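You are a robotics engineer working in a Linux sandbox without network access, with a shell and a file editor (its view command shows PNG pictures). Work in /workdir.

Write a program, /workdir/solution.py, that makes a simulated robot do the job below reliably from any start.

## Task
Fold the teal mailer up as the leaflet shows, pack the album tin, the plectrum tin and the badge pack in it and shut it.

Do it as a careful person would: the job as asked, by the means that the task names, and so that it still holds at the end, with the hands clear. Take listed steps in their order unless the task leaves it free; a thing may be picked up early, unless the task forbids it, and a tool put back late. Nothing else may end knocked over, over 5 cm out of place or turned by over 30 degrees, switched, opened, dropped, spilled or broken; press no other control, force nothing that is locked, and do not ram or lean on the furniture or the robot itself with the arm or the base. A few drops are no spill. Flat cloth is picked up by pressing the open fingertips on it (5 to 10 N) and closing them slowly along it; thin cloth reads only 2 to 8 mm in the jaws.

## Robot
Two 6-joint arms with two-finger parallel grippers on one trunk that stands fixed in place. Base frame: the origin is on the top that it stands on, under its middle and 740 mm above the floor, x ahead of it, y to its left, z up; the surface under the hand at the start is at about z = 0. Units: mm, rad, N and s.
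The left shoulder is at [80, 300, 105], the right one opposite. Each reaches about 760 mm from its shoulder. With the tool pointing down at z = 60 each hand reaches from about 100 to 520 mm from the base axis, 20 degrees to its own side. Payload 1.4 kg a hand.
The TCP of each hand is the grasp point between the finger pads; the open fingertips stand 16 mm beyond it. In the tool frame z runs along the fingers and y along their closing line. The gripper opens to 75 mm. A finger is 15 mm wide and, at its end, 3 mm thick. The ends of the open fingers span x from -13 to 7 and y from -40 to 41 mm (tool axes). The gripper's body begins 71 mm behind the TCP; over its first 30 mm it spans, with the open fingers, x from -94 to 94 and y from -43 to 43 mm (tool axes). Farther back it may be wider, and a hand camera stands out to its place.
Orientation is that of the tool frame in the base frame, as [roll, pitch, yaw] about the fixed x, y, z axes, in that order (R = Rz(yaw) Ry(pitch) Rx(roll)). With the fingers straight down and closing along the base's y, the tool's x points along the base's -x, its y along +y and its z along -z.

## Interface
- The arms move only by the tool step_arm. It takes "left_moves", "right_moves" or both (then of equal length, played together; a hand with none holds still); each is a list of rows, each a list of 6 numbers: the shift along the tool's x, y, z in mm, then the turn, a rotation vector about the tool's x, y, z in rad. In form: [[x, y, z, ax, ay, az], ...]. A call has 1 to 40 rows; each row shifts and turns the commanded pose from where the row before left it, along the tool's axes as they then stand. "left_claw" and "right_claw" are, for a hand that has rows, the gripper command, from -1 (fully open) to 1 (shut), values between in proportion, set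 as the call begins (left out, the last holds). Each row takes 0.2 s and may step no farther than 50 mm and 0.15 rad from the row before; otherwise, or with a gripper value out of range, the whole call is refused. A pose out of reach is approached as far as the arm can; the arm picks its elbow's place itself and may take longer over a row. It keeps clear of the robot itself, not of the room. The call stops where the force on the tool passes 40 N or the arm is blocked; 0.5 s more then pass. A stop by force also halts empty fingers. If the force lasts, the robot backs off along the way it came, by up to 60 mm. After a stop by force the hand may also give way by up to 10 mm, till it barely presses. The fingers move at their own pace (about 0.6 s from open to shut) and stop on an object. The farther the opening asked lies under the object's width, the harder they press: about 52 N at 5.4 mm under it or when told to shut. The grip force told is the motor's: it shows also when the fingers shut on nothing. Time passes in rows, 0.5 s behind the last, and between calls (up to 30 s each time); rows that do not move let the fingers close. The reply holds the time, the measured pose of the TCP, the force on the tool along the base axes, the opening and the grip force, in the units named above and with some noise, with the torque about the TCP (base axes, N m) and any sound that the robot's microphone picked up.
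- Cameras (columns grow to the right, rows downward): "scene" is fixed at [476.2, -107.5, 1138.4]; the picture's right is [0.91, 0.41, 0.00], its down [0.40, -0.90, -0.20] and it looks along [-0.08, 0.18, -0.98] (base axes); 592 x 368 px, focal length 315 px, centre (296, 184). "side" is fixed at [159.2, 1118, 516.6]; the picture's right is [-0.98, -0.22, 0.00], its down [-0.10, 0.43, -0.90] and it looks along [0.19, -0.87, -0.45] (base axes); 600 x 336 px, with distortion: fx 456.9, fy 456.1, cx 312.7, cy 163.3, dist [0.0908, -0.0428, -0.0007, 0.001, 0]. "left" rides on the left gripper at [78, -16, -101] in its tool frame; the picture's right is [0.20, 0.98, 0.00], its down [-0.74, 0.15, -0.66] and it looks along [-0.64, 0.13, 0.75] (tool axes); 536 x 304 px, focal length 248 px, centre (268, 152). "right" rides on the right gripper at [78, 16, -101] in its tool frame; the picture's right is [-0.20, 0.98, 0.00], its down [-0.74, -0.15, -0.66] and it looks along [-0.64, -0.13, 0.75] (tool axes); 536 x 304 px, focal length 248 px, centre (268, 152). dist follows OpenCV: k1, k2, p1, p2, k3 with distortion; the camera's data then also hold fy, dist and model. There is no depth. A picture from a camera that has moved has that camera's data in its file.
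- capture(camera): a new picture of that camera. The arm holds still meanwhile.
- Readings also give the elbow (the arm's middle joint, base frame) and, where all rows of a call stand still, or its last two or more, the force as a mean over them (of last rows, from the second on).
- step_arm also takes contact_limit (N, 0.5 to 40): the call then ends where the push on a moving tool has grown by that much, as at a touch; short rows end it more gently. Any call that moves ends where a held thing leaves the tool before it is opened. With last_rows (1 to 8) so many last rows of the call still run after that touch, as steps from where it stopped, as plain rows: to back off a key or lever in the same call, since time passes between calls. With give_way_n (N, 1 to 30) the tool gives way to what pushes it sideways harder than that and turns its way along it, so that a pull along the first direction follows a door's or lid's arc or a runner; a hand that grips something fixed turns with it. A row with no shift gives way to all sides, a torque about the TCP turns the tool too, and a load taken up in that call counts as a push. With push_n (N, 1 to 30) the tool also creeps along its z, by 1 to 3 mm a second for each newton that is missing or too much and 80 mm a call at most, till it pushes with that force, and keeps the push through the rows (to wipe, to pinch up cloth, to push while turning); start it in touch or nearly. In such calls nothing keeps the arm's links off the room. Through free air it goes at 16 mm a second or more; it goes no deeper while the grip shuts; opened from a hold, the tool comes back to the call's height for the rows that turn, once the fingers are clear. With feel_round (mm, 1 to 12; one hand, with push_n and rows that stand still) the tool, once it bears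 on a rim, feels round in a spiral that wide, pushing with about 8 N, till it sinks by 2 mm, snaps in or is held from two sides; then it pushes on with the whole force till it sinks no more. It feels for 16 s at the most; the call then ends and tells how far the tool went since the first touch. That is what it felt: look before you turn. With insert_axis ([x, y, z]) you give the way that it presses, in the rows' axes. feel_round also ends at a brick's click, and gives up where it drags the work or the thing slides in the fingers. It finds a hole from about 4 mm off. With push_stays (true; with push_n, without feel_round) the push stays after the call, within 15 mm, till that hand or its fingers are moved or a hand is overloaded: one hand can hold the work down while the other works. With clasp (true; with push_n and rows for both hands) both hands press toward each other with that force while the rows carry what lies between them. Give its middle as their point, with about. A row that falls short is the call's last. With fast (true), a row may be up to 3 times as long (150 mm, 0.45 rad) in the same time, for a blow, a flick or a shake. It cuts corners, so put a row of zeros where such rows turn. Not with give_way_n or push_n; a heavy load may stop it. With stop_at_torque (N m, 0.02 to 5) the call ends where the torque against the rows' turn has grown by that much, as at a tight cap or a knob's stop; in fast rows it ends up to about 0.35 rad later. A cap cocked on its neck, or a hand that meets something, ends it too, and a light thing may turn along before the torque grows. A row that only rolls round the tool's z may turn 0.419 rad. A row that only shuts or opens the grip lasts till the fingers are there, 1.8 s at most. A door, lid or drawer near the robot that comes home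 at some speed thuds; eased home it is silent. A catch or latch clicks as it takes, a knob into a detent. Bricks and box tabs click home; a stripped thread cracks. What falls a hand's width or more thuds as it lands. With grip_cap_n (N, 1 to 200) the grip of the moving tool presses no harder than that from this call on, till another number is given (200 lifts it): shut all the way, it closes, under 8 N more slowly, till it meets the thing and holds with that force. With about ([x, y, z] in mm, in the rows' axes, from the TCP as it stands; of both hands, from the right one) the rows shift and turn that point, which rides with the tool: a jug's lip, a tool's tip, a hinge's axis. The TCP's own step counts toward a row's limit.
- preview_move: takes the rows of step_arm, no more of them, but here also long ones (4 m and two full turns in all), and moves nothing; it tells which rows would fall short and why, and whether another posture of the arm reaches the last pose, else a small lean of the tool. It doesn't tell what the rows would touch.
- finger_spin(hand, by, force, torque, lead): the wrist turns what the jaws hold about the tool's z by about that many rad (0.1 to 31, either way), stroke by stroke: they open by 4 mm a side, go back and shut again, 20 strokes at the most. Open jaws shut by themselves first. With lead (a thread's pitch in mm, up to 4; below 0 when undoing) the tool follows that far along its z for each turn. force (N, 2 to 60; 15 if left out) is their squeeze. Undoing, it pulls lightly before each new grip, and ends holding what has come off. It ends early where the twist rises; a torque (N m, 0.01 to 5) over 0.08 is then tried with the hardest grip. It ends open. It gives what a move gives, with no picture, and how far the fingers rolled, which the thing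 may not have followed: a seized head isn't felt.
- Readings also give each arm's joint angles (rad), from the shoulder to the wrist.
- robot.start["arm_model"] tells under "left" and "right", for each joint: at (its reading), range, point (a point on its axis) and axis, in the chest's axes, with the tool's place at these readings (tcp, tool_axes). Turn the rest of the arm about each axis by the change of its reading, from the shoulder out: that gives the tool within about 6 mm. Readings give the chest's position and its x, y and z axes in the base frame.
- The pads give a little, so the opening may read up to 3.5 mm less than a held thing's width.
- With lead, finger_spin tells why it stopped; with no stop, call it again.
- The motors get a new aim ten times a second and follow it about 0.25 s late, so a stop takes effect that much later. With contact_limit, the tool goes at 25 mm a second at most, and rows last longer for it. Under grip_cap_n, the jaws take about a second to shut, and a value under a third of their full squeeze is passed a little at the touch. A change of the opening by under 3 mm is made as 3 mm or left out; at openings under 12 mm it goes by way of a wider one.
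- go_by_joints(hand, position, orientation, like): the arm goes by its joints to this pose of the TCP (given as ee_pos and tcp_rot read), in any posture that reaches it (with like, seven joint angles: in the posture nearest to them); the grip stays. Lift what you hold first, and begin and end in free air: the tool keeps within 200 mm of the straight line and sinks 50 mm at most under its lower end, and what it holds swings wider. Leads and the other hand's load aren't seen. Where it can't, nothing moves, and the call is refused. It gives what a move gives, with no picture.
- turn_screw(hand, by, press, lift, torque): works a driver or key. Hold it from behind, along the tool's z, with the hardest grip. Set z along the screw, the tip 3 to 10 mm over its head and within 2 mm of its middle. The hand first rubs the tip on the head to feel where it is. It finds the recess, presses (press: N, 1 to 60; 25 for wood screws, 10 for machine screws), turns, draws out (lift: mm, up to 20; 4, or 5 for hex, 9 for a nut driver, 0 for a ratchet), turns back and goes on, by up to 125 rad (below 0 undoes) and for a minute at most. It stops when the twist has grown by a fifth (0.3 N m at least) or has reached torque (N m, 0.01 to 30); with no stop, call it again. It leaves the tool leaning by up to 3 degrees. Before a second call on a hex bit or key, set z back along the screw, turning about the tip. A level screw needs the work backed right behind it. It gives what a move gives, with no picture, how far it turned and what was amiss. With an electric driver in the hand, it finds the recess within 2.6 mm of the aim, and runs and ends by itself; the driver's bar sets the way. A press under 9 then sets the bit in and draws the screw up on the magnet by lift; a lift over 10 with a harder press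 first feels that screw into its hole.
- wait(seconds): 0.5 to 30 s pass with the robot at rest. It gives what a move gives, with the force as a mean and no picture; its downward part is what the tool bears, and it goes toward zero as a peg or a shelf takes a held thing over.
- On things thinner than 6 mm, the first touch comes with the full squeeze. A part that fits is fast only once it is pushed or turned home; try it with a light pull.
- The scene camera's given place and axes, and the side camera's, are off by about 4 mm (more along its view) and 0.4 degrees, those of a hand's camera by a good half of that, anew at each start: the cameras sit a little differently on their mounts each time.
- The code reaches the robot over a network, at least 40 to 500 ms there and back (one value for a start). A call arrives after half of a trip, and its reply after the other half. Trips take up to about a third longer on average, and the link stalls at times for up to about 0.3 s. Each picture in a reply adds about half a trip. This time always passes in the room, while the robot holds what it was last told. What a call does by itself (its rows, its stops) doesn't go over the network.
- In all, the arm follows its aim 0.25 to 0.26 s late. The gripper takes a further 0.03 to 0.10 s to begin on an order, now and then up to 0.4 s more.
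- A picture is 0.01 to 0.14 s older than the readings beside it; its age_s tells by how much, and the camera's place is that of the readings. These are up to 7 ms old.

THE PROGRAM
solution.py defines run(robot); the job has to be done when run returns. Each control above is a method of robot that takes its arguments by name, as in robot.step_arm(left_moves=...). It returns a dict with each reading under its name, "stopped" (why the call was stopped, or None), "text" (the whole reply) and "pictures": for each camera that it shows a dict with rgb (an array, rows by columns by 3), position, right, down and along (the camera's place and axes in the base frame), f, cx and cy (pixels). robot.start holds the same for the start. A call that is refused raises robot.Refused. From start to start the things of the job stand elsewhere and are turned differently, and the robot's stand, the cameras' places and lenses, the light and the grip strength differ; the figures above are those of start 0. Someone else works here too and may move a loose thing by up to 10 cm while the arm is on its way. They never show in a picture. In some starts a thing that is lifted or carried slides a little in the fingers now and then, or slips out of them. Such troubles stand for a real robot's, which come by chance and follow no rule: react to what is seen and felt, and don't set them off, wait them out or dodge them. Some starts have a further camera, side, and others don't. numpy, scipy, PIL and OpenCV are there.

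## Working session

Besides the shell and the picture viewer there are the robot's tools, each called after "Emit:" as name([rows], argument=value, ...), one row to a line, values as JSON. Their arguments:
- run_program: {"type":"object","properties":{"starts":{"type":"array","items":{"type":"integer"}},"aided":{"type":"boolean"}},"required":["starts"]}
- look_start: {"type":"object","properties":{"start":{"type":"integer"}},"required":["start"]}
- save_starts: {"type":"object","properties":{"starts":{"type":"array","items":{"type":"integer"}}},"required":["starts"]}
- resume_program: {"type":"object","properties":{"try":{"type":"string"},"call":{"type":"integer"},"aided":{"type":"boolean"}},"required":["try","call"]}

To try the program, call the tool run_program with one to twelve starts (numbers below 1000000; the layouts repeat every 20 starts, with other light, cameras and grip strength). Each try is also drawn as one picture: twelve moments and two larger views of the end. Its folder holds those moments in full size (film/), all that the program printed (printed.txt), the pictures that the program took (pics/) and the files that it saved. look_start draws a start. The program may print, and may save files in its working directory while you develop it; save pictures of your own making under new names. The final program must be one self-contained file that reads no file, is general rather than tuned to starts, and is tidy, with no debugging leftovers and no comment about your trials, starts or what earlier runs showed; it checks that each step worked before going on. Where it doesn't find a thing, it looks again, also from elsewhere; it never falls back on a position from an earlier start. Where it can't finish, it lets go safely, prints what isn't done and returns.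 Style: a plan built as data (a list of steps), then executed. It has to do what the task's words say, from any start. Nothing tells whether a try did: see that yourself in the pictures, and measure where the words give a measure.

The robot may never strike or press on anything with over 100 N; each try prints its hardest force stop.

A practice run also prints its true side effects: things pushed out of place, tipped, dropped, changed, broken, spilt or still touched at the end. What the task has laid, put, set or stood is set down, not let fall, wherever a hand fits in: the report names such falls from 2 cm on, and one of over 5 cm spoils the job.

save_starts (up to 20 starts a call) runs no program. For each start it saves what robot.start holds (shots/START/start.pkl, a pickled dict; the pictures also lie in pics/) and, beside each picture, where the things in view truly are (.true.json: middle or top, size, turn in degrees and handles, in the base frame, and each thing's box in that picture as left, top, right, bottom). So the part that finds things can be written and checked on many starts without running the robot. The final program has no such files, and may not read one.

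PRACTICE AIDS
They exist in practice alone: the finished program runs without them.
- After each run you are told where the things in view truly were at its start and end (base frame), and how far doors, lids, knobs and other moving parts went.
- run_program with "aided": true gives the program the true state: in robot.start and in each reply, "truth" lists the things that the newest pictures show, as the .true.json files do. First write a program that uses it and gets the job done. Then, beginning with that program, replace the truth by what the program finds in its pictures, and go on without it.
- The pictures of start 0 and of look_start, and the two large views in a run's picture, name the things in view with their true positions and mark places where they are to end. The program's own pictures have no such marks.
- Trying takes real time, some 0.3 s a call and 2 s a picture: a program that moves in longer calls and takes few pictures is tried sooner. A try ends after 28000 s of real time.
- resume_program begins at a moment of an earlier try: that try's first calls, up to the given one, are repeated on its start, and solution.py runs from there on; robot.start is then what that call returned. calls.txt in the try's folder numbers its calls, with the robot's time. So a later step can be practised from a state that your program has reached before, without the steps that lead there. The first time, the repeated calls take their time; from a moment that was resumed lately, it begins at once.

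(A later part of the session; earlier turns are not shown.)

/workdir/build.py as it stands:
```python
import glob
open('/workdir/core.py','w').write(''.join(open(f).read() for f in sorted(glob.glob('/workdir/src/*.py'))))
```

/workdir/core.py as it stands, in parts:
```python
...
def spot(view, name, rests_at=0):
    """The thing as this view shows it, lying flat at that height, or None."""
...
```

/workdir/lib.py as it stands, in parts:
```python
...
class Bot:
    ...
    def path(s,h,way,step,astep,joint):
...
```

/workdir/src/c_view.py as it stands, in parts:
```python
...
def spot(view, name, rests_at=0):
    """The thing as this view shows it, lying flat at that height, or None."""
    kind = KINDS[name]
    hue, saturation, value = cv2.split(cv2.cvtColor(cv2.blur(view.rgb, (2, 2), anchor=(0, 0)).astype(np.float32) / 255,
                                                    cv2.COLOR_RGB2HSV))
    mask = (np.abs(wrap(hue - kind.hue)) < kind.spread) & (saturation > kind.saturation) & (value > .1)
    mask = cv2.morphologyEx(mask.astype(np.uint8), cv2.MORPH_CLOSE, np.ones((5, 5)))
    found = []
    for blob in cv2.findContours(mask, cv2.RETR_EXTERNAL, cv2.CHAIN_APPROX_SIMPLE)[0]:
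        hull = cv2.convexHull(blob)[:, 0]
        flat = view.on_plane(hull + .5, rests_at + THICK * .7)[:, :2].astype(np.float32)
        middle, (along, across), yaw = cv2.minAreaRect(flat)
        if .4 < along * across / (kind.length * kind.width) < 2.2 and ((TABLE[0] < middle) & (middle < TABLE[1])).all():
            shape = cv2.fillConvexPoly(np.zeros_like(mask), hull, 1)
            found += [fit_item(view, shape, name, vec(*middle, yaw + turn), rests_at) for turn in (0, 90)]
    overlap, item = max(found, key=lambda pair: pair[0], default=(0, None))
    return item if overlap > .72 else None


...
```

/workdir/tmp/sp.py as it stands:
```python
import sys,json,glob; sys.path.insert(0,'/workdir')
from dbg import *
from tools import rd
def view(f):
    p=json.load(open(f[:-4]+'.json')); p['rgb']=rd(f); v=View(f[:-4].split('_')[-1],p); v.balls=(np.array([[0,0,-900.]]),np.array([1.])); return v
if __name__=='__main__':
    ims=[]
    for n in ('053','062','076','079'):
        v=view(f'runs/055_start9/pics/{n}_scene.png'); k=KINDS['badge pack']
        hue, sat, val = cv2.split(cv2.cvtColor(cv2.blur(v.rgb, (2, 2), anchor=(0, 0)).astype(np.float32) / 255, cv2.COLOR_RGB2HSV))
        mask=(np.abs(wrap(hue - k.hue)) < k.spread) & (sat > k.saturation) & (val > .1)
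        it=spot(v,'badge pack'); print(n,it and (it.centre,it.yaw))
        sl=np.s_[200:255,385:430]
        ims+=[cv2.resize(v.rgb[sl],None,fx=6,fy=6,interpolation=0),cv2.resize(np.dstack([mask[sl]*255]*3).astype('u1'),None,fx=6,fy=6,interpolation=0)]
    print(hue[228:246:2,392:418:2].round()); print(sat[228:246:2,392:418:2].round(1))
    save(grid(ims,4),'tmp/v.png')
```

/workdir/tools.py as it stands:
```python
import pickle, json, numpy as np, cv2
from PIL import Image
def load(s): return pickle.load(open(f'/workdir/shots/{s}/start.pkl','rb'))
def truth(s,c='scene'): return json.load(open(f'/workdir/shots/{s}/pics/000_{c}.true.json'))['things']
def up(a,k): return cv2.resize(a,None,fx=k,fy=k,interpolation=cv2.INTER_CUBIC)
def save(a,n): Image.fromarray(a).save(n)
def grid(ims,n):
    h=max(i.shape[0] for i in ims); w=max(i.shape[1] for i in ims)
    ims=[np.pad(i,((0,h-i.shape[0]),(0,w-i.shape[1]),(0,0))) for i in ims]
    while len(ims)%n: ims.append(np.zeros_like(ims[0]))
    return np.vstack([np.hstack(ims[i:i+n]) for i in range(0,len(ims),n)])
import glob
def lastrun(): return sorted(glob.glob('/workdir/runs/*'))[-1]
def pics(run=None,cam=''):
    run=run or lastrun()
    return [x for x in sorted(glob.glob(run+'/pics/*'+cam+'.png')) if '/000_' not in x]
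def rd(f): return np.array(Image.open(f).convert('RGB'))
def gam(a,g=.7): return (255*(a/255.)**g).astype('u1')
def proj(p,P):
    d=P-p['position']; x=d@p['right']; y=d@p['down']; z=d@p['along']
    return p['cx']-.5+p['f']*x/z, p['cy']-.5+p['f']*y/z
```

View /workdir/tmp/v.png

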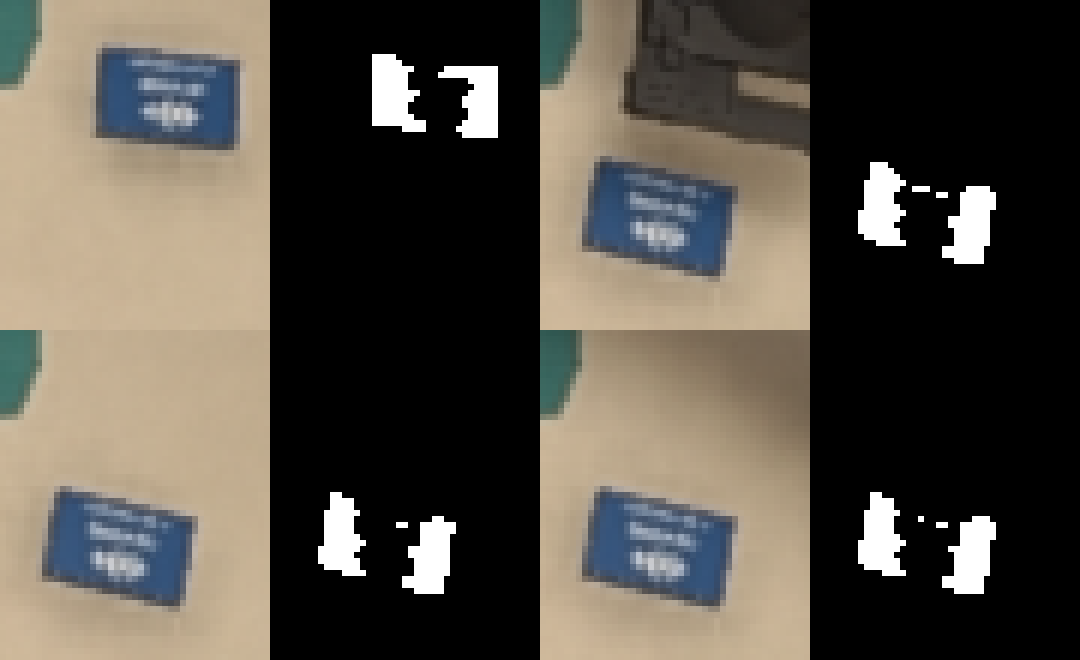

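```bash
cd /workdir && ls shots | sort -n | tr '\n' ' '; python - <<'E'
p='src/c_view.py'; s=open(p).read()
s=s.replace("""    mask = cv2.morphologyEx(mask.astype(np.uint8), cv2.MORPH_CLOSE, np.ones((5, 5)))
""","""    lettering = 2 * int(np.clip(18 * view.f / view.place[2], 3, 7)) + 1
    mask = cv2.morphologyEx(mask.astype(np.uint8), cv2.MORPH_CLOSE, np.ones((lettering, lettering)))
""")
open(p,'w').write(s)
E
python build.py; python tmp/sp.py | head -4; ./L 055_start13 195 268
```

```text
0 1 2 3 4 5 6 7 8 9 10 11 12 13 14 15 16 17 18 19 053 None
062 (array([ 155.8, -117.5,    8. ]), np.float64(79.24626922607422))
076 (array([ 156.5, -114.5,    8. ]), np.float64(77.24835968017578))
079 (array([ 157.8, -117.5,    8. ]), np.float64(79.53988647460938))
195   LOOK left d[4,5,0.9] T:22/20(38,80/80)
196 let_go  r[-3,200,60] e[-2,0,-3] F[-3,-4,-3] 
196 ## fold up the front wall t=347 T=20 @341,-114,0,-4
196    TIGHT left {'other': -60, 'floor': 35} [322. -74.  55.]
198 approach>travel  l[-27,28,40] e[-2,0,0] F[-2,1,0] w0.0 
200   LOOK left d[4,4,1.0]
201 hold_down  l[-27,35,-2] e[-2,7,-5] F[0,-2,19] 
202 approach>travel  r[-25,-146,35] e[0,0,0] F[1,0,0] w0.0 
204   LOOK right d[4,4,0.9]
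205 start_crease>pry  r[-23,-147,-3] e[2,0,0] F[1,0,5] 
206 start_crease>pry  r[-23,-130,-3] e[2,4,0] F[-2,-14,7] 
207 start_crease>pry  r[-24,-124,-1] e[1,11,-1] F[-3,-11,-2]  @342,-107,0,-4
208 start_crease>pry  r[-24,-123,4] e[1,11,-3] F[2,-13,-1] F=5
209 start_crease>pry  r[-24,-122,9] e[1,11,-6] F[-2,-11,-4] F=9
210 start_crease>pry  r[-24,-120,12] e[1,10,-10] F[0,-12,-3] F=12
211 start_crease>pry  r[-23,-118,19] e[2,9,-10] F[1,-13,-1] F=17 @342,-105,0,-4
212 start_crease>pry  r[-23,-115,27] e[2,8,-10] F[-1,-11,-1] F=24
213 start_crease>pry  r[-23,-108,38] e[2,7,-8] F[-3,-13,0] F=33
214 start_crease>pry  r[-23,-100,48] e[2,9,-5] F[-4,-13,4] F=44
215 start_crease>pry  r[-21,-150,49] e[4,3,-2] F[-2,1,0] F=17
217   LOOK right d[3,3,0.9] F:19/17(24,73/79)
218 approach>travel  r[-24,-156,23] e[1,-1,-2] F[-2,2,1] w0.0 
220   LOOK right d[3,3,0.9]
221 fold_front  r[-25,-118,3] e[0,1,-1] F[3,-1,-1] 
222 fold_front  r[-24,-21,41] e[1,-4,-1] F[-3,-2,3] F=132
223 fold_front  r[-24,-10,25] e[1,-4,0] F[0,-6,18] F=151 lFE=-40 rFE=-40
224 fold_front  r[-26,-125,102] e[-1,0,-3] F[-3,2,-1] F=82 lFE=-25 rFE=-25
226   LOOK right d[3,4,0.9] F:81/82(32,36/49) lFE:-10/-25(0,4/8?) rFE:-1/-25(0,0/5?)
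229   LOOK right d[3,4,0.9] lFE:-24/-25(22,24/30) rFE:-25/-25(0,0/1?)
232   LOOK right d[3,4,0.9] lFE:-25/-25(25,25/25) rFE:-24/-25(25,25/29)
235   LOOK right d[3,4,0.9] rFE:-24/-25(25,26/31)
236 let_go  l[-26,20,59] e[-2,2,-4] F[-3,2,-3] 
236 ## fold up the back wall t=419 F=82 T=20 lFE=-25 rFE=-25 @342,-105,0,-4
237 approach>travel  r[-160,15,38] e[0,0,-2] F[1,1,-2] w0.0 
239   LOOK right d[3,5,0.9]
240 hold_down  r[-166,14,0] e[-6,-1,-3] F[1,1,18] 
241 approach>travel  l[-57,341,34] e[-2,1,-1] F[-3,-2,0] w0.0 
243   LOOK left d[2,5,1.0]
244 fold_back  l[-57,298,4] e[-2,0,0] F[3,2,0] 
245 fold_back  l[-57,44,92] e[-2,-19,31] F[0,-1,6] B=11 L=126 T=22
246 fold_back  l[-56,5,62] e[-1,-12,20] F[-3,0,5] GAP11 B=34 L=136 lWg=-2 rWg=-2
247 fold_back  l[-57,-6,28] e[-2,-13,1] F[2,-2,18] GAP-19 NEAR:lcam-rpalm-1 F=57 B=49 L=143 T=-7 lFE=-8 lWg=-19 lW=2 rWg=-19
248 fold_back  l[-60,-4,21] e[-5,-9,-2] F[-2,0,23] GAP-12 NEAR:lcam-rpalm-4 L=145 lWg=-23 rWg=-23
249 fold_back  l[-58,163,83] e[-3,3,-2] F[0,-1,-3] NEAR:lcam-rpalm-2 F=68 B=25 L=90 T=2 lFE=-13 lWg=-10 rWg=-10 @344,-95,0,-1
251   MISFIT left d[0,-5,-2.0] F:81/68 B:90/25(7,46/104?) L:0/90 T:22/2 lFE:-25/-13 lBE:-25/0(0,6/6?) lWg:0/-10 rBE:-25/0(0,8/15?) rWg:-0/-10 ~B ~L
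251   MISFIT left d[0,5,-0.0] F:81/68 B:90/25(7,46/104?) L:0/90 T:22/2 lFE:-25/-13 lBE:-25/0(0,6/6?) lWg:0/-10 rBE:-25/0(0,8/15?) rWg:-0/-10 ~B ~L
254   MISFIT left d[0,-5,-2.0] F:81/68 B:90/25(16,17/123?) L:0/90(0,1/41?) T:22/2 lFE:-25/-13 lBE:-25/0(7,7/23?) lWg:0/-10 rBE:-25/0(9,9/25?) rWg:-0/-10 ~B ~L ~rWg
254   MISFIT left d[0,0,-0.0] F:81/68 B:90/25(16,17/122?) L:0/90(0,1/40?) T:22/2 lFE:-25/-13 lBE:-25/0(7,7/23?) lWg:0/-10 rBE:-25/0(9,9/25?) rWg:-0/-10 ~B ~L ~rWg
257   MISFIT left d[0,-5,-2.0] F:81/68 B:90/25(18,51/133?) L:0/90(12,37/87?) T:22/2 lFE:-25/-13 lBE:-25/0(5,5/5?) lWg:0/-10 rBE:-25/0(0,8/18?) rWg:-0/-10(9,9/22?) ~B ~L ~T ~rO ~rW ~rI
257   MISFIT left d[0,5,-0.0] F:81/68 B:90/25(16,49/131?) L:0/90(11,36/87?) T:22/2 lFE:-25/-13 lBE:-25/0(4,4/4?) lWg:0/-10 rBE:-25/0(0,8/17?) rWg:-0/-10(8,8/22?) ~B ~L ~T ~rO ~rW ~rI
260   MISFIT left d[0,-5,-2.0] F:81/68 B:90/25(5,44/157?) L:0/90(3,27/86?) T:22/2(1,25/40?) lFE:-25/-13 lBE:-25/0(0,7/16?) lWg:0/-10 rBE:-25/0(2,10/23?) rWg:-0/-10(2,2/27?) rO:-1/0(21,69/84?) rW:-0/0(21,61/72?) rI:1/0(20,58/69?) ~
260   MISFIT left d[0,5,-0.0] F:81/68 B:90/25(38,76/158?) L:0/90(3,27/86?) T:22/2(1,25/41?) lFE:-25/-13 lBE:-25/0(0,6/16?) lWg:0/-10 rBE:-25/0(4,12/24?) rWg:-0/-10(2,2/27?) rO:-1/0(21,67/82?) rW:-0/0(20,59/72?) rI:1/0(20,57/69?) ~
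263   MISFIT left d[0,-5,-2.0] F:81/68 B:90/25(4,41/131?) L:0/90(4,28/86?) T:22/2(0,24/33?) lFE:-25/-13 lBE:-25/0(0,5/8?) lWg:0/-10 rBE:-25/0(0,8/25?) rWg:-0/-10(4,4/27?) rO:-1/0(0,48/70?) rW:-0/0(0,40/60?) rI:1/0(0,38/58?) ~B ~L 
263   MISFIT left d[0,5,-0.0] F:81/68 B:90/25(4,40/128?) L:0/90(4,28/86?) T:22/2(0,24/33?) lFE:-25/-13 lBE:-25/0(0,4/7?) lWg:0/-10 rBE:-25/0(0,8/25?) rWg:-0/-10(4,4/27?) rO:-1/0(1,49/71?) rW:-0/0(1,41/59?) rI:1/0(1,39/57?) ~B ~L ~
266   MISFIT left d[0,-5,-2.0] F:81/68 B:90/25(4,36/130?) L:0/90(4,28/86?) T:22/2(1,25/40?) lFE:-25/-13 lBE:-25/0(0,0/12?) lWg:0/-10 rBE:-25/0(0,8/19?) rWg:-0/-10(3,3/27?) rO:-1/0(0,48/52?) rW:-0/0(0,40/44?) rI:1/0(0,38/42?) ~B ~L
266   MISFIT left d[0,5,-0.0] F:81/68 B:90/25(4,36/127?) L:0/90(4,28/86?) T:22/2(1,25/41?) lFE:-25/-13 lBE:-25/0(0,0/12?) lWg:0/-10 rBE:-25/0(0,8/18?) rWg:-0/-10(3,3/27?) rO:-1/0(0,48/53?) rW:-0/0(0,40/45?) rI:1/0(0,38/43?) ~B ~L 
266 !! Trying to fold up the back wall: the cameras do not make out the back and the left back ear and the right back ear and the lid and the right wing and the tuck and the right outer and the right top and the right inner.
267 back_out  r[-159,13,39] e[0,-1,-1] F[0,0,-3] lFE=-16 @346,-95,0,0
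267    TIGHT right {'left wing': 4, 'pole': 21} [179. -76.  55.]
268 approach>travel  r[-159,15,40] e[1,0,0] F[0,-1,-1] w0.0 
```

```bash
cd /workdir && for r in 055_start1 055_start8; do grep -E " fold_back " runs/$r/log.txt | cut -c1-150; done; W=170 ./L 055_start1 300 345 | grep -v "vantage"
```

```text
191 fold_back  l[-54,298,3] e[1,-0,-1] F[4,3,-1] 
192 fold_back  l[-53,48,86] e[2,-15,24] F[0,0,4] B=97 L=5
193 fold_back  l[-54,14,48] e[1,-3,6] F[-2,4,3] B=133 L=3
194 fold_back  l[-57,5,27] e[-2,-1,0] F[-1,8,22] GAP-0 NEAR:lcam-rpalm-1 F=78 B=150 lBE=-30 rBE=-30
195 fold_back  l[-58,4,17] e[-3,-1,-6] F[-2,5,23] GAP8 NEAR:lcam-rpalm-4 F=73 B=156 L=-7 lBE=-54 rBE=-54
196 fold_back  l[-54,159,83] e[1,-1,-2] F[1,-2,-1] NEAR:lcam-rpalm-2 B=93 L=1 lBE=-29 rBE=-29
159 fold_back  l[-56,299,5] e[-1,1,1] F[2,3,3] 
160 fold_back  l[-53,47,86] e[2,-16,24] F[-0,1,3] B=98 L=4
161 fold_back  l[-56,13,48] e[-1,-4,6] F[-1,4,4] B=133
162 fold_back  l[-58,5,29] e[-3,-1,2] F[-1,6,20] GAP-15 NEAR:lcam-rpalm-1 B=149 L=2 lBE=-28 rBE=-28
163 fold_back  l[-59,4,18] e[-4,-1,-5] F[0,3,21] GAP-6 NEAR:lcam-rpalm-4 F=74 B=155 L=-5 lBE=-50 rBE=-50
164 fold_back  l[-54,157,85] e[1,-3,-0] F[7,-2,0] NEAR:lcam-rpalm-3 B=92 L=1 lBE=-26
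300 roll_wall  r[230,-12,40] e[3,0,-1] F[0,-1,2] w74.9 rO=29 rW=6 rI=6
301 roll_wall  r[143,10,94] e[32,22,-8] F[18,3,5] rO=60 rW=8 @334,36,0,-84
302 roll_wall  r[86,-12,76] e[5,0,3] F[5,-1,5] B=77 rFE=94 rBE=98 rWg=6 rO=90 rW=67 rI=13 @329,28,0,-88
303 roll_wall  r[82,-9,32] e[-11,3,7] F[-4,-1,6] rFE=89 rBE=89 rW=50 rI=100 @328,22,0,-88
304 latch  r[90,-11,32] e[-5,1,0] F[-4,-1,-2] w8.6 rW=55 rI=124 @327,4,0,-91
305 latch>grip  r[88,-11,33] e[-7,1,1] F[-3,0,0] w16.5 rW=46
306 latch>grip  r[88,-11,33] e[-7,1,1] F[0,-1,1] w16.8 B=79 rI=122
307 latch  r[92,-21,14] e[-3,-9,-13] F[-2,2,6] B=81 rW=54 @325,2,0,-92
308 latch  r[95,-29,5] e[0,-17,-22] F[-1,1,10] rW=58 @323,0,0,-92
309 latch  r[95,-30,4] e[0,-18,-23] F[-3,3,14] rW=60 rI=120
310 latch  r[104,-18,19] e[9,-6,-11] F[2,0,-6]  @328,-11,7,-92
311 latch  r[107,-19,20] e[12,-7,-12] F[0,0,-5] w8.6  @327,-13,8,-92
312 latch>grip  r[103,-16,25] e[8,-4,-7] F[-2,0,-4] w14.9 rW=56 rI=118
313 latch>grip  r[105,-16,27] e[10,-4,-5] F[0,0,0] w8.9 F=87 rW=60 rI=120
314 latch  r[99,-28,12] e[4,-16,-15] F[-2,0,7]  @320,-4,0,-93
315 latch  r[99,-31,10] e[4,-19,-17] F[-1,0,13] 
316 latch  r[99,-32,6] e[4,-20,-21] F[-1,4,15] rW=62 rI=118
317 latch  r[105,-18,19] e[10,-6,-11] F[2,0,-1]  @326,-12,6,-92
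318 latch  r[108,-18,22] e[13,-6,-10] F[0,0,1] w8.6  @326,-15,8,-92
319 latch>grip  r[104,-15,27] e[9,-3,-5] F[-1,0,-3] w14.9 F=85 rW=56 @326,-14,5,-92
320 latch>grip  r[106,-14,27] e[11,-2,-5] F[-2,1,0] w8.6 rW=60 rI=120
321 latch  r[101,-24,15] e[6,-12,-12] F[2,-2,9]  @323,-6,0,-93
322 latch  r[101,-25,15] e[6,-13,-12] F[0,-2,16] 
323 latch  r[102,-28,11] e[7,-16,-16] F[-1,-1,18] 
324 latch  r[102,-18,20] e[7,-6,-10] F[2,-1,0]  @324,-8,2,-93
325 latch>grip  r[98,-15,27] e[3,-3,-3] F[1,0,-2] w38.6 rW=51 rI=110
326 latch  r[97,-13,105] e[2,-1,0] F[0,0,-2] rFE=85 rO=51 rW=34 rI=72
328   LOOK right d[-3,-2,-0.3] rFE:90/85 rWg:0/6 rO:23/51(29,34/48?) rW:76/34(29,29/43?) rI:99/72(14,14/24?) ~rBE
331   LOOK right d[-4,-3,-0.8] rBE:92/89(0,2/2?) rWg:0/6 rO:50/51(64,87/90) rW:44/34(52,68/70?) rI:64/72(33,48/49?)
334   LOOK right d[-4,-3,-1.0] rBE:84/89(0,2/2?) rWg:0/6 rO:53/51(63,109/115) rW:5/34(52,94/97?) rI:100/72(34,59/60?)
337   LOOK right d[-4,-3,-1.0] rBE:80/89(0,1/1?) rWg:1/6 rW:8/34(56,103/103?) rI:96/72(36,63/63)
340   LOOK right d[-4,-3,-1.0] rBE:92/88(0,2/2?) rWg:1/6 rW:11/34(41,80/104) rI:96/72
343   LOOK right d[-4,-3,-1.0] rBE:88/88(0,2/2?) rWg:1/6 rW:9/34(50,82/85) rI:96/72
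343 !! Trying to roll the right wall: the tabs of the right wall did not click.
344 let_go>grip  l[-49,-62,44] e[2,0,-3] F[1,0,0] w48.5 F=81 @325,-7,0,-92
345 let_go  l[-50,-63,104] e[1,-1,-3] F[0,-1,-3] 
```

```bash
cd /workdir && W=150 ./L 055_start1 268 300 | grep -v "vantage"; echo; grep -E " (roll_wall|latch)" runs/055_start8/log.txt | cut -c1-140
```

```text
269   LOOK right d[-6,-3,-0.8]
270 sweep_finger  r[59,-55,35] e[3,5,-1] F[0,5,0] rFE=164
271 sweep_finger  r[152,-1,109] e[2,-1,-1] F[-3,-4,-2] rFE=85
273   LOOK right d[-5,-4,-0.8] B:68/68(97,213/221) rFE:83/85(12,13/13?)
276   LOOK right d[-5,-3,-0.8] rFE:86/85(14,15/18)
276 ## roll the right wall t=494 F=74 B=68 T=19 lFE=86 lBE=89 rFE=85 rBE=89 @331,1,0,-90
278   LOOK right d[-5,-3,-0.8] F:75/74(18,19/23) B:67/68(13,117/121)
279 square_up>swing  l[-46,-63,43] e[-1,2,-3] F[-1,-2,-1] F=85 @329,-1,0,-91
281   LOOK right d[-5,-3,-0.3] F:87/85(15,15/16) B:67/69(12,117/118)
282 approach>travel  r[192,137,125] e[2,0,0] F[-2,-3,-1] w0.0 
284   LOOK right d[-5,-3,-0.4]
285 square_up>sweep_finger  r[129,61,140] e[1,-1,-2] F[2,3,0] B=92 rWg=2
286 square_up>sweep_finger  r[203,100,140] e[3,0,0] F[2,4,1] 
288   LOOK right d[-5,-3,-0.7] F:85/86(0,0/0?) B:92/92(0,30/35?)
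291   LOOK right d[-5,-3,-0.7] F:86/86(41,41/44) B:92/92(79,111/123)
292 approach>travel  r[277,-14,46] e[2,-2,1] F[-1,2,1] w0.0 
294   LOOK right d[-5,-3,-0.7]
295 roll_wall  r[272,-15,11] e[0,-3,-1] F[2,-1,2] 
296 roll_wall>swing  l[-53,-62,51] e[-1,2,-2] F[2,1,0] lO=6 @328,0,14,-91
297 roll_wall  r[225,-13,23] e[1,-1,-1] F[2,1,-2] 
298 roll_wall>swing  l[-46,-63,44] e[0,1,-3] F[-3,-1,-2] lO=1 rO=10 rW=6 rI=5 @328,0,1,-91
299 roll_wall  r[207,-13,71] e[1,-1,-1] F[-2,-2,-2] rO=26 rW=9 rI=8
300 roll_wall  r[230,-12,40] e[3,0,-1] F[0,-1,2] w74.9 rO=29 rW=6 rI=6

260 roll_wall>approach>travel  r[275,-13,44] e[0,-1,-1] F[-2,-1,2] w0.0 
263 roll_wall  r[271,-13,12] e[-1,-1,-0] F[4,1,1] 
264 roll_wall>swing  l[-53,-61,50] e[-0,1,-2] F[2,2,1] lO=6 @324,-49,11,-92
265 roll_wall  r[225,-13,23] e[0,-1,-1] F[1,0,-2] rO=2
266 roll_wall>swing  l[-46,-63,44] e[0,-1,-2] F[-4,-1,-1] lO=1 rO=11 rW=6 rI=5 @324,-50,0,-92
267 roll_wall  r[207,-12,67] e[2,-0,-4] F[3,3,-3] rO=25 rW=9 rI=8
268 roll_wall  r[228,-12,39] e[2,0,-2] F[-3,-4,0] w74.8 rO=29 rW=7 rI=6
269 roll_wall  r[113,-11,101] e[2,1,-1] F[3,5,0] rFE=90 rO=90
270 roll_wall  r[80,-12,70] e[-0,-0,-3] F[3,-3,-1] NEAR:rfore-behind9 rW=80 rI=12
271 roll_wall  r[99,-16,20] e[5,-4,-5] F[-2,-0,4] rW=98 rI=54
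272 latch  r[99,-17,25] e[4,-5,-7] F[0,1,-4] w8.6 B=88 rW=74 rI=106 @324,-54,2,-92
273 latch>grip  r[96,-13,31] e[1,-1,-1] F[1,0,-3] w14.6 rW=76 rI=104
274 latch>grip  r[98,-14,31] e[3,-2,-1] F[2,1,1] w9.2 
275 latch  r[98,-19,20] e[3,-7,-7] F[-1,2,11] rW=81 rI=99 @323,-51,0,-92 heard: click, click
276 latch  r[98,-14,25] e[3,-2,-5] F[1,-1,-6] 
277 latch>grip  r[96,-10,30] e[1,2,-0] F[0,1,-2] w38.2  @324,-53,1,-92
278 latch  r[98,-11,105] e[3,1,-0] F[-0,-1,-3] 
290 roll_wall>approach>travel  l[-273,-12,45] e[2,-0,-0] F[2,0,2] w0.0 
293 roll_wall  l[-270,-13,12] e[2,-1,0] F[-0,0,3] 
294 roll_wall>swing  r[55,-62,50] e[2,-1,-1] F[-2,2,1]  @323,-54,10,-91
295 roll_wall  l[-224,-13,25] e[1,-1,1] F[-1,0,-2] lO=4 lW=2 lI=2
296 roll_wall>swing  r[48,-63,45] e[1,-2,-0] F[3,-2,-2] lO=12 lW=7 lI=6 @323,-52,0,-92
297 roll_wall  l[-205,-13,68] e[1,-1,-4] F[-1,0,-3] lO=26 lW=10 lI=9
298 roll_wall  l[-229,-11,39] e[-2,1,-2] F[-1,0,2] w74.8 lO=31 lW=6 lI=5
299 roll_wall  l[-112,-14,99] e[-1,-2,-3] F[-4,-1,-1] lFE=90 lBE=90 lO=90 lW=9 lI=7
300 roll_wall  l[-82,-14,69] e[-2,-2,-5] F[-3,-1,2] lW=83 lI=12
301 roll_wall  l[-99,-16,22] e[-6,-4,-3] F[6,1,2] lW=98 lI=53
302 latch  l[-97,-16,25] e[-2,-4,-7] F[1,-0,-2] w8.4 lW=70 lI=110
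303 latch>grip  l[-94,-15,27] e[1,-3,-5] F[-0,1,-1] w15.4 
304 latch>grip  l[-97,-15,27] e[-2,-3,-5] F[0,1,1] w9.0 
305 latch  l[-95,-20,22] e[-0,-8,-5] F[1,1,12] lW=74 lI=106
306 latch  l[-97,-21,19] e[-2,-9,-8] F[1,0,20] lW=81 lI=100 heard: click, click
307 latch  l[-96,-15,25] e[-1,-3,-5] F[-3,-2,0] 
308 latch>grip  l[-94,-12,27] e[1,-0,-3] F[-1,-1,-2] w37.8 
309 latch  l[-95,-13,101] e[0,-1,-4] F[2,2,-2] 
```

```bash
cd /workdir && W=170 ./L 055_start8 364 396 | grep -v "vantage"; grep -E "STROKE|stroke |stroke>|## " runs/055_start1/log.txt | sed -n 4,32p | cut -c1-150
```

```text
364 approach>travel  l[-188,131,131] e[0,0,1] F[-1,1,2] w74.8 
366   LOOK left d[-2,4,0.5]
367 fold_left_wing  l[-55,63,125] e[-2,-5,-5] F[-3,-5,1] lWg=134
368 fold_left_wing  l[-58,59,127] e[0,-4,-3] F[1,3,0] w6.0 lWg=172
369 let_go>grip  r[47,-59,45] e[0,1,-1] F[1,-2,1] w49.2 
370 let_go  r[49,-60,103] e[1,-1,-2] F[-2,0,-3] 
370 ## fold the right wing t=696 F=90 B=89 T=14 lFE=90 lBE=90 lWg=172 lO=90 lW=81 lI=99 rFE=90 rBE=90 rO=90 rW=82 rI=98 @329,-53,0,-90
371 approach>travel  r[178,91,133] e[0,-1,-1] F[-1,-4,-2] w0.0 B=90
373   LOOK right d[-2,4,-0.3]
374 fold_right_wing  r[79,26,133] e[6,5,-1] F[5,5,2] rWg=106
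375 fold_right_wing  l[-61,25,114] e[-3,-1,-4] F[-1,3,2] r[76,-7,93] e[3,2,-1] F[4,5,2] L=37 @333,-51,0,-87
376 fold_right_wing  l[-57,20,113] e[1,-2,-1] F[1,3,1] r[143,-16,117] e[0,2,-2] F[-3,-3,-2] L=41 rWg=88 @333,-55,3,-88
378   LOOK right d[-2,4,0.6] L:41/41(66,92/107) T:13/13(40,51/53) rWg:95/88(13,13/14?)
381   LOOK right d[-2,4,0.5] rWg:89/88(26,28/31)
381 ## tuck the flap in and shut the lid t=718 F=90 B=91 L=41 T=13 lFE=90 lBE=90 lWg=172 lO=90 lW=81 lI=99 rFE=90 rBE=90 rWg=88 rO=90 rW=82 rI=98 @333,-55,3,-88
382 travel  r[25,19,254] e[0,3,-1] F[-2,0,3] w75.0 
383 travel  r[25,-10,231] e[0,2,-1] F[-1,0,2] w75.0 
384 tuck_in  r[29,-24,128] e[4,4,-2] F[2,-6,0] L=44 T=79 @337,-50,0,-86
385 tuck_in  r[26,-22,128] e[1,-1,2] F[1,-5,2] w71.2 
386 tuck_in  r[24,-21,126] e[-1,-3,3] F[-1,2,6] w64.4 T=89
387 tuck_in  r[24,-18,124] e[-1,-4,4] F[-1,4,5] w55.6 T=100
388 tuck_in  r[25,-15,122] e[0,-5,3] F[0,2,5] w49.0 T=112
389 tuck_in  l[-63,21,110] e[-4,-2,-7] F[-2,-2,-2] w23.8 lWg=158 @337,-52,0,-86
390 tuck_in  l[-117,12,136] e[3,2,5] F[2,3,0] T=114 lWg=105
391 travel  l[-128,-20,159] e[2,0,-1] F[-2,-1,-2] 
392 tuck_in  r[26,-27,85] e[1,-6,-5] F[-1,3,4] L=71 T=110 lWg=103
393 tuck_in  l[-59,-19,109] e[-4,0,-2] F[3,7,5] 
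394 tuck_in  r[25,-20,95] e[0,1,5] F[1,0,-2] w75.0 T=107
394 !! Trying to tuck the flap in and shut the lid: the right hand cannot reach [ 317. -182.  190.].
395 back_out  l[-116,-14,159] e[1,3,4] F[4,2,2]  @338,-50,0,-86
396 back_out  r[25,-39,161] e[0,-2,-1] F[-1,5,2] L=69 T=104
53 ## slide the mailer into place t=94  @294,111,0,75
53    STROKE [[148.0, 59.0], [-148.0, -59.0]] 0 [[[270.0, 268.0], [373.0, 90.0]], [[309.0, -49.0], [412.0, -226.0]]]
54 stroke>travel  l[164,76,35] e[-1,-0,0] F[2,-2,1] w0.0 
55 stroke>travel  r[-166,-75,34] e[-1,1,-1] F[-3,1,-1] w0.0 
58 stroke  l[163,77,-1] e[-2,1,5] F[-0,1,11] r[-165,-75,2] e[0,1,8] F[-1,-0,9] 
59 stroke  l[161,75,-1] e[9,12,0] F[5,7,5] r[-137,-59,4] e[15,4,2] F[-2,0,2]  @290,123,0,76
60 stroke  l[22,-50,-2] e[15,31,-1] F[9,10,4] r[-292,-212,3] e[6,-4,1] F[-1,3,2]  @366,-44,0,73
61 stroke  l[22,-68,46] e[3,0,-2] F[-0,1,-2] r[-312,-220,50] e[-1,0,-2] F[1,0,-2]  @368,-52,0,72
64    STROKE [[81.0, 241.0], [-148.0, -59.0]] -36 [[[160.0, 98.0], [298.0, 146.0]], [[370.0, -215.0], [286.0, -231.0]]]
65 stroke>travel  l[99,254,36] e[-1,-1,1] F[-1,-2,2] w0.0 
66 stroke>travel  r[-165,-75,33] e[0,1,-2] F[1,-3,0] w0.0 
69 stroke  l[99,256,0] e[-1,1,6] F[1,1,13] r[-165,-75,1] e[0,1,7] F[-1,1,10] 
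70 stroke  l[97,254,0] e[12,10,1] F[5,5,7] r[-160,-70,2] e[-8,-7,1] F[-4,-4,6] 
71 stroke  l[165,117,3] e[-10,-9,4] F[1,5,5] r[-181,10,5] e[16,-3,4] F[-1,-5,5]  @381,-94,0,39
72 stroke  l[195,126,49] e[1,0,-1] F[-0,0,-2] r[-216,11,49] e[-1,1,-1] F[1,1,-2]  @380,-101,0,39
75    STROKE [[81.0, 241.0], [-148.0, -59.0]] -39 [[[285.0, 134.0], [423.0, 134.0]], [[295.0, -243.0], [194.0, -166.0]]]
76 stroke>travel  l[99,254,35] e[-1,-1,-0] F[2,-1,-0] w0.0 
77 stroke>travel  r[-166,-77,33] e[-1,-1,-2] F[-2,1,-2] w0.0 
80 stroke  l[98,255,0] e[-2,-0,6] F[-1,0,11] r[-167,-78,1] e[-1,-1,7] F[-1,2,12] 
81 stroke  l[93,252,0] e[9,8,0] F[5,6,7] r[-147,-57,1] e[5,7,1] F[-6,1,5]  @383,-91,0,39
82 stroke  l[159,221,-2] e[-35,67,-2] F[-2,14,9] r[-190,39,1] e[-5,-24,1] F[-4,-8,12]  @342,-89,0,15
83 stroke  l[215,156,47] e[3,3,-3] F[-1,0,-1] r[-204,56,50] e[-1,-5,-0] F[-1,1,-3]  @340,-93,0,8
86    STROKE [[81.0, 241.0], [-148.0, -59.0]] -8 [[[379.0, 155.0], [423.0, 134.0]], [[194.0, -174.0], [194.0, -166.0]]]
87 stroke>travel  l[101,257,34] e[1,2,-1] F[4,-3,-0] w0.0 
88 stroke>travel  r[-165,-77,34] e[0,-1,-1] F[0,1,1] w0.0 
91 stroke  l[100,257,-1] e[1,1,5] F[-0,-1,7] r[-165,-77,1] e[-0,-1,7] F[-0,-0,12] 
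92 stroke  l[95,250,-1] e[9,5,1] F[7,4,6] r[-162,-74,1] e[-9,-11,0] F[-2,-5,5] 
93 stroke  l[113,222,-1] e[-13,5,0] F[-8,9,5] r[-154,-60,1] e[-2,-6,0] F[-4,-9,3]  @345,-100,0,5
94 stroke  l[143,228,44] e[1,2,-4] F[0,-1,-2] r[-165,-68,50] e[2,-3,-0] F[-0,0,-2]  @351,-97,0,4
```

```bash
cd /workdir && grep -hE "pinch_front>grip|pinch_front  " runs/055_start*/log.txt | cut -c1-130 | head -12; python - <<'E'
import sys; sys.path.insert(0,'/workdir/tmp')
from sp import *
import core
f=core.fit_item
def g(*a):
    r=f(*a); print(round(r[0],2),r[1].centre,round(r[1].yaw),a[1].sum()); return r
core.fit_item=g
for n in ('053','062'):
    v=view(f'runs/055_start9/pics/{n}_scene.png'); print(spot(v,'badge pack'))
E
```

```text
207 pinch_front  r[-18,-72,41] e[-1,-1,-1] F[3,0,2] 
208 pinch_front>grip  r[-18,-70,41] e[-1,0,-1] F[-1,-0,2] w2.3 
221 hold_front>pinch_front  r[48,-72,43] e[1,-1,-1] F[1,-0,2] 
222 hold_front>pinch_front>grip  r[47,-72,42] e[-0,-1,-2] F[-0,-1,0] w2.3 
255 hold_front>pinch_front  l[-47,-70,43] e[0,2,-1] F[1,-0,2] 
256 hold_front>pinch_front>grip  l[-47,-70,40] e[0,1,-4] F[-0,-0,2] w2.3 
355 square_up>hold_front>pinch_front  l[-46,-67,43] e[1,-0,-2] F[2,-0,3] 
356 are_up>hold_front>pinch_front>grip  l[-47,-65,42] e[0,1,-3] F[1,-0,2] w2.3 
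175 pinch_front  r[-18,-70,41] e[-1,1,-1] F[1,-1,3] 
176 pinch_front>grip  r[-19,-70,41] e[-1,1,-1] F[-0,-1,2] w2.2 
189 hold_front>pinch_front  r[46,-71,45] e[-1,0,1] F[0,-0,3] 
190 hold_front>pinch_front>grip  r[45,-71,44] e[-2,-0,0] F[2,2,2] w2.4 
0.7 [ 219.6 -149.6    8. ] 78 262
0.49 [ 213.6 -149.6    8. ] 174 262
None
0.79 [ 155.8 -117.5    8. ] 79 300
0.5 [ 149.8 -114.5    8. ] 166 300
<core.Item object at 0x7faca42d3460>
```

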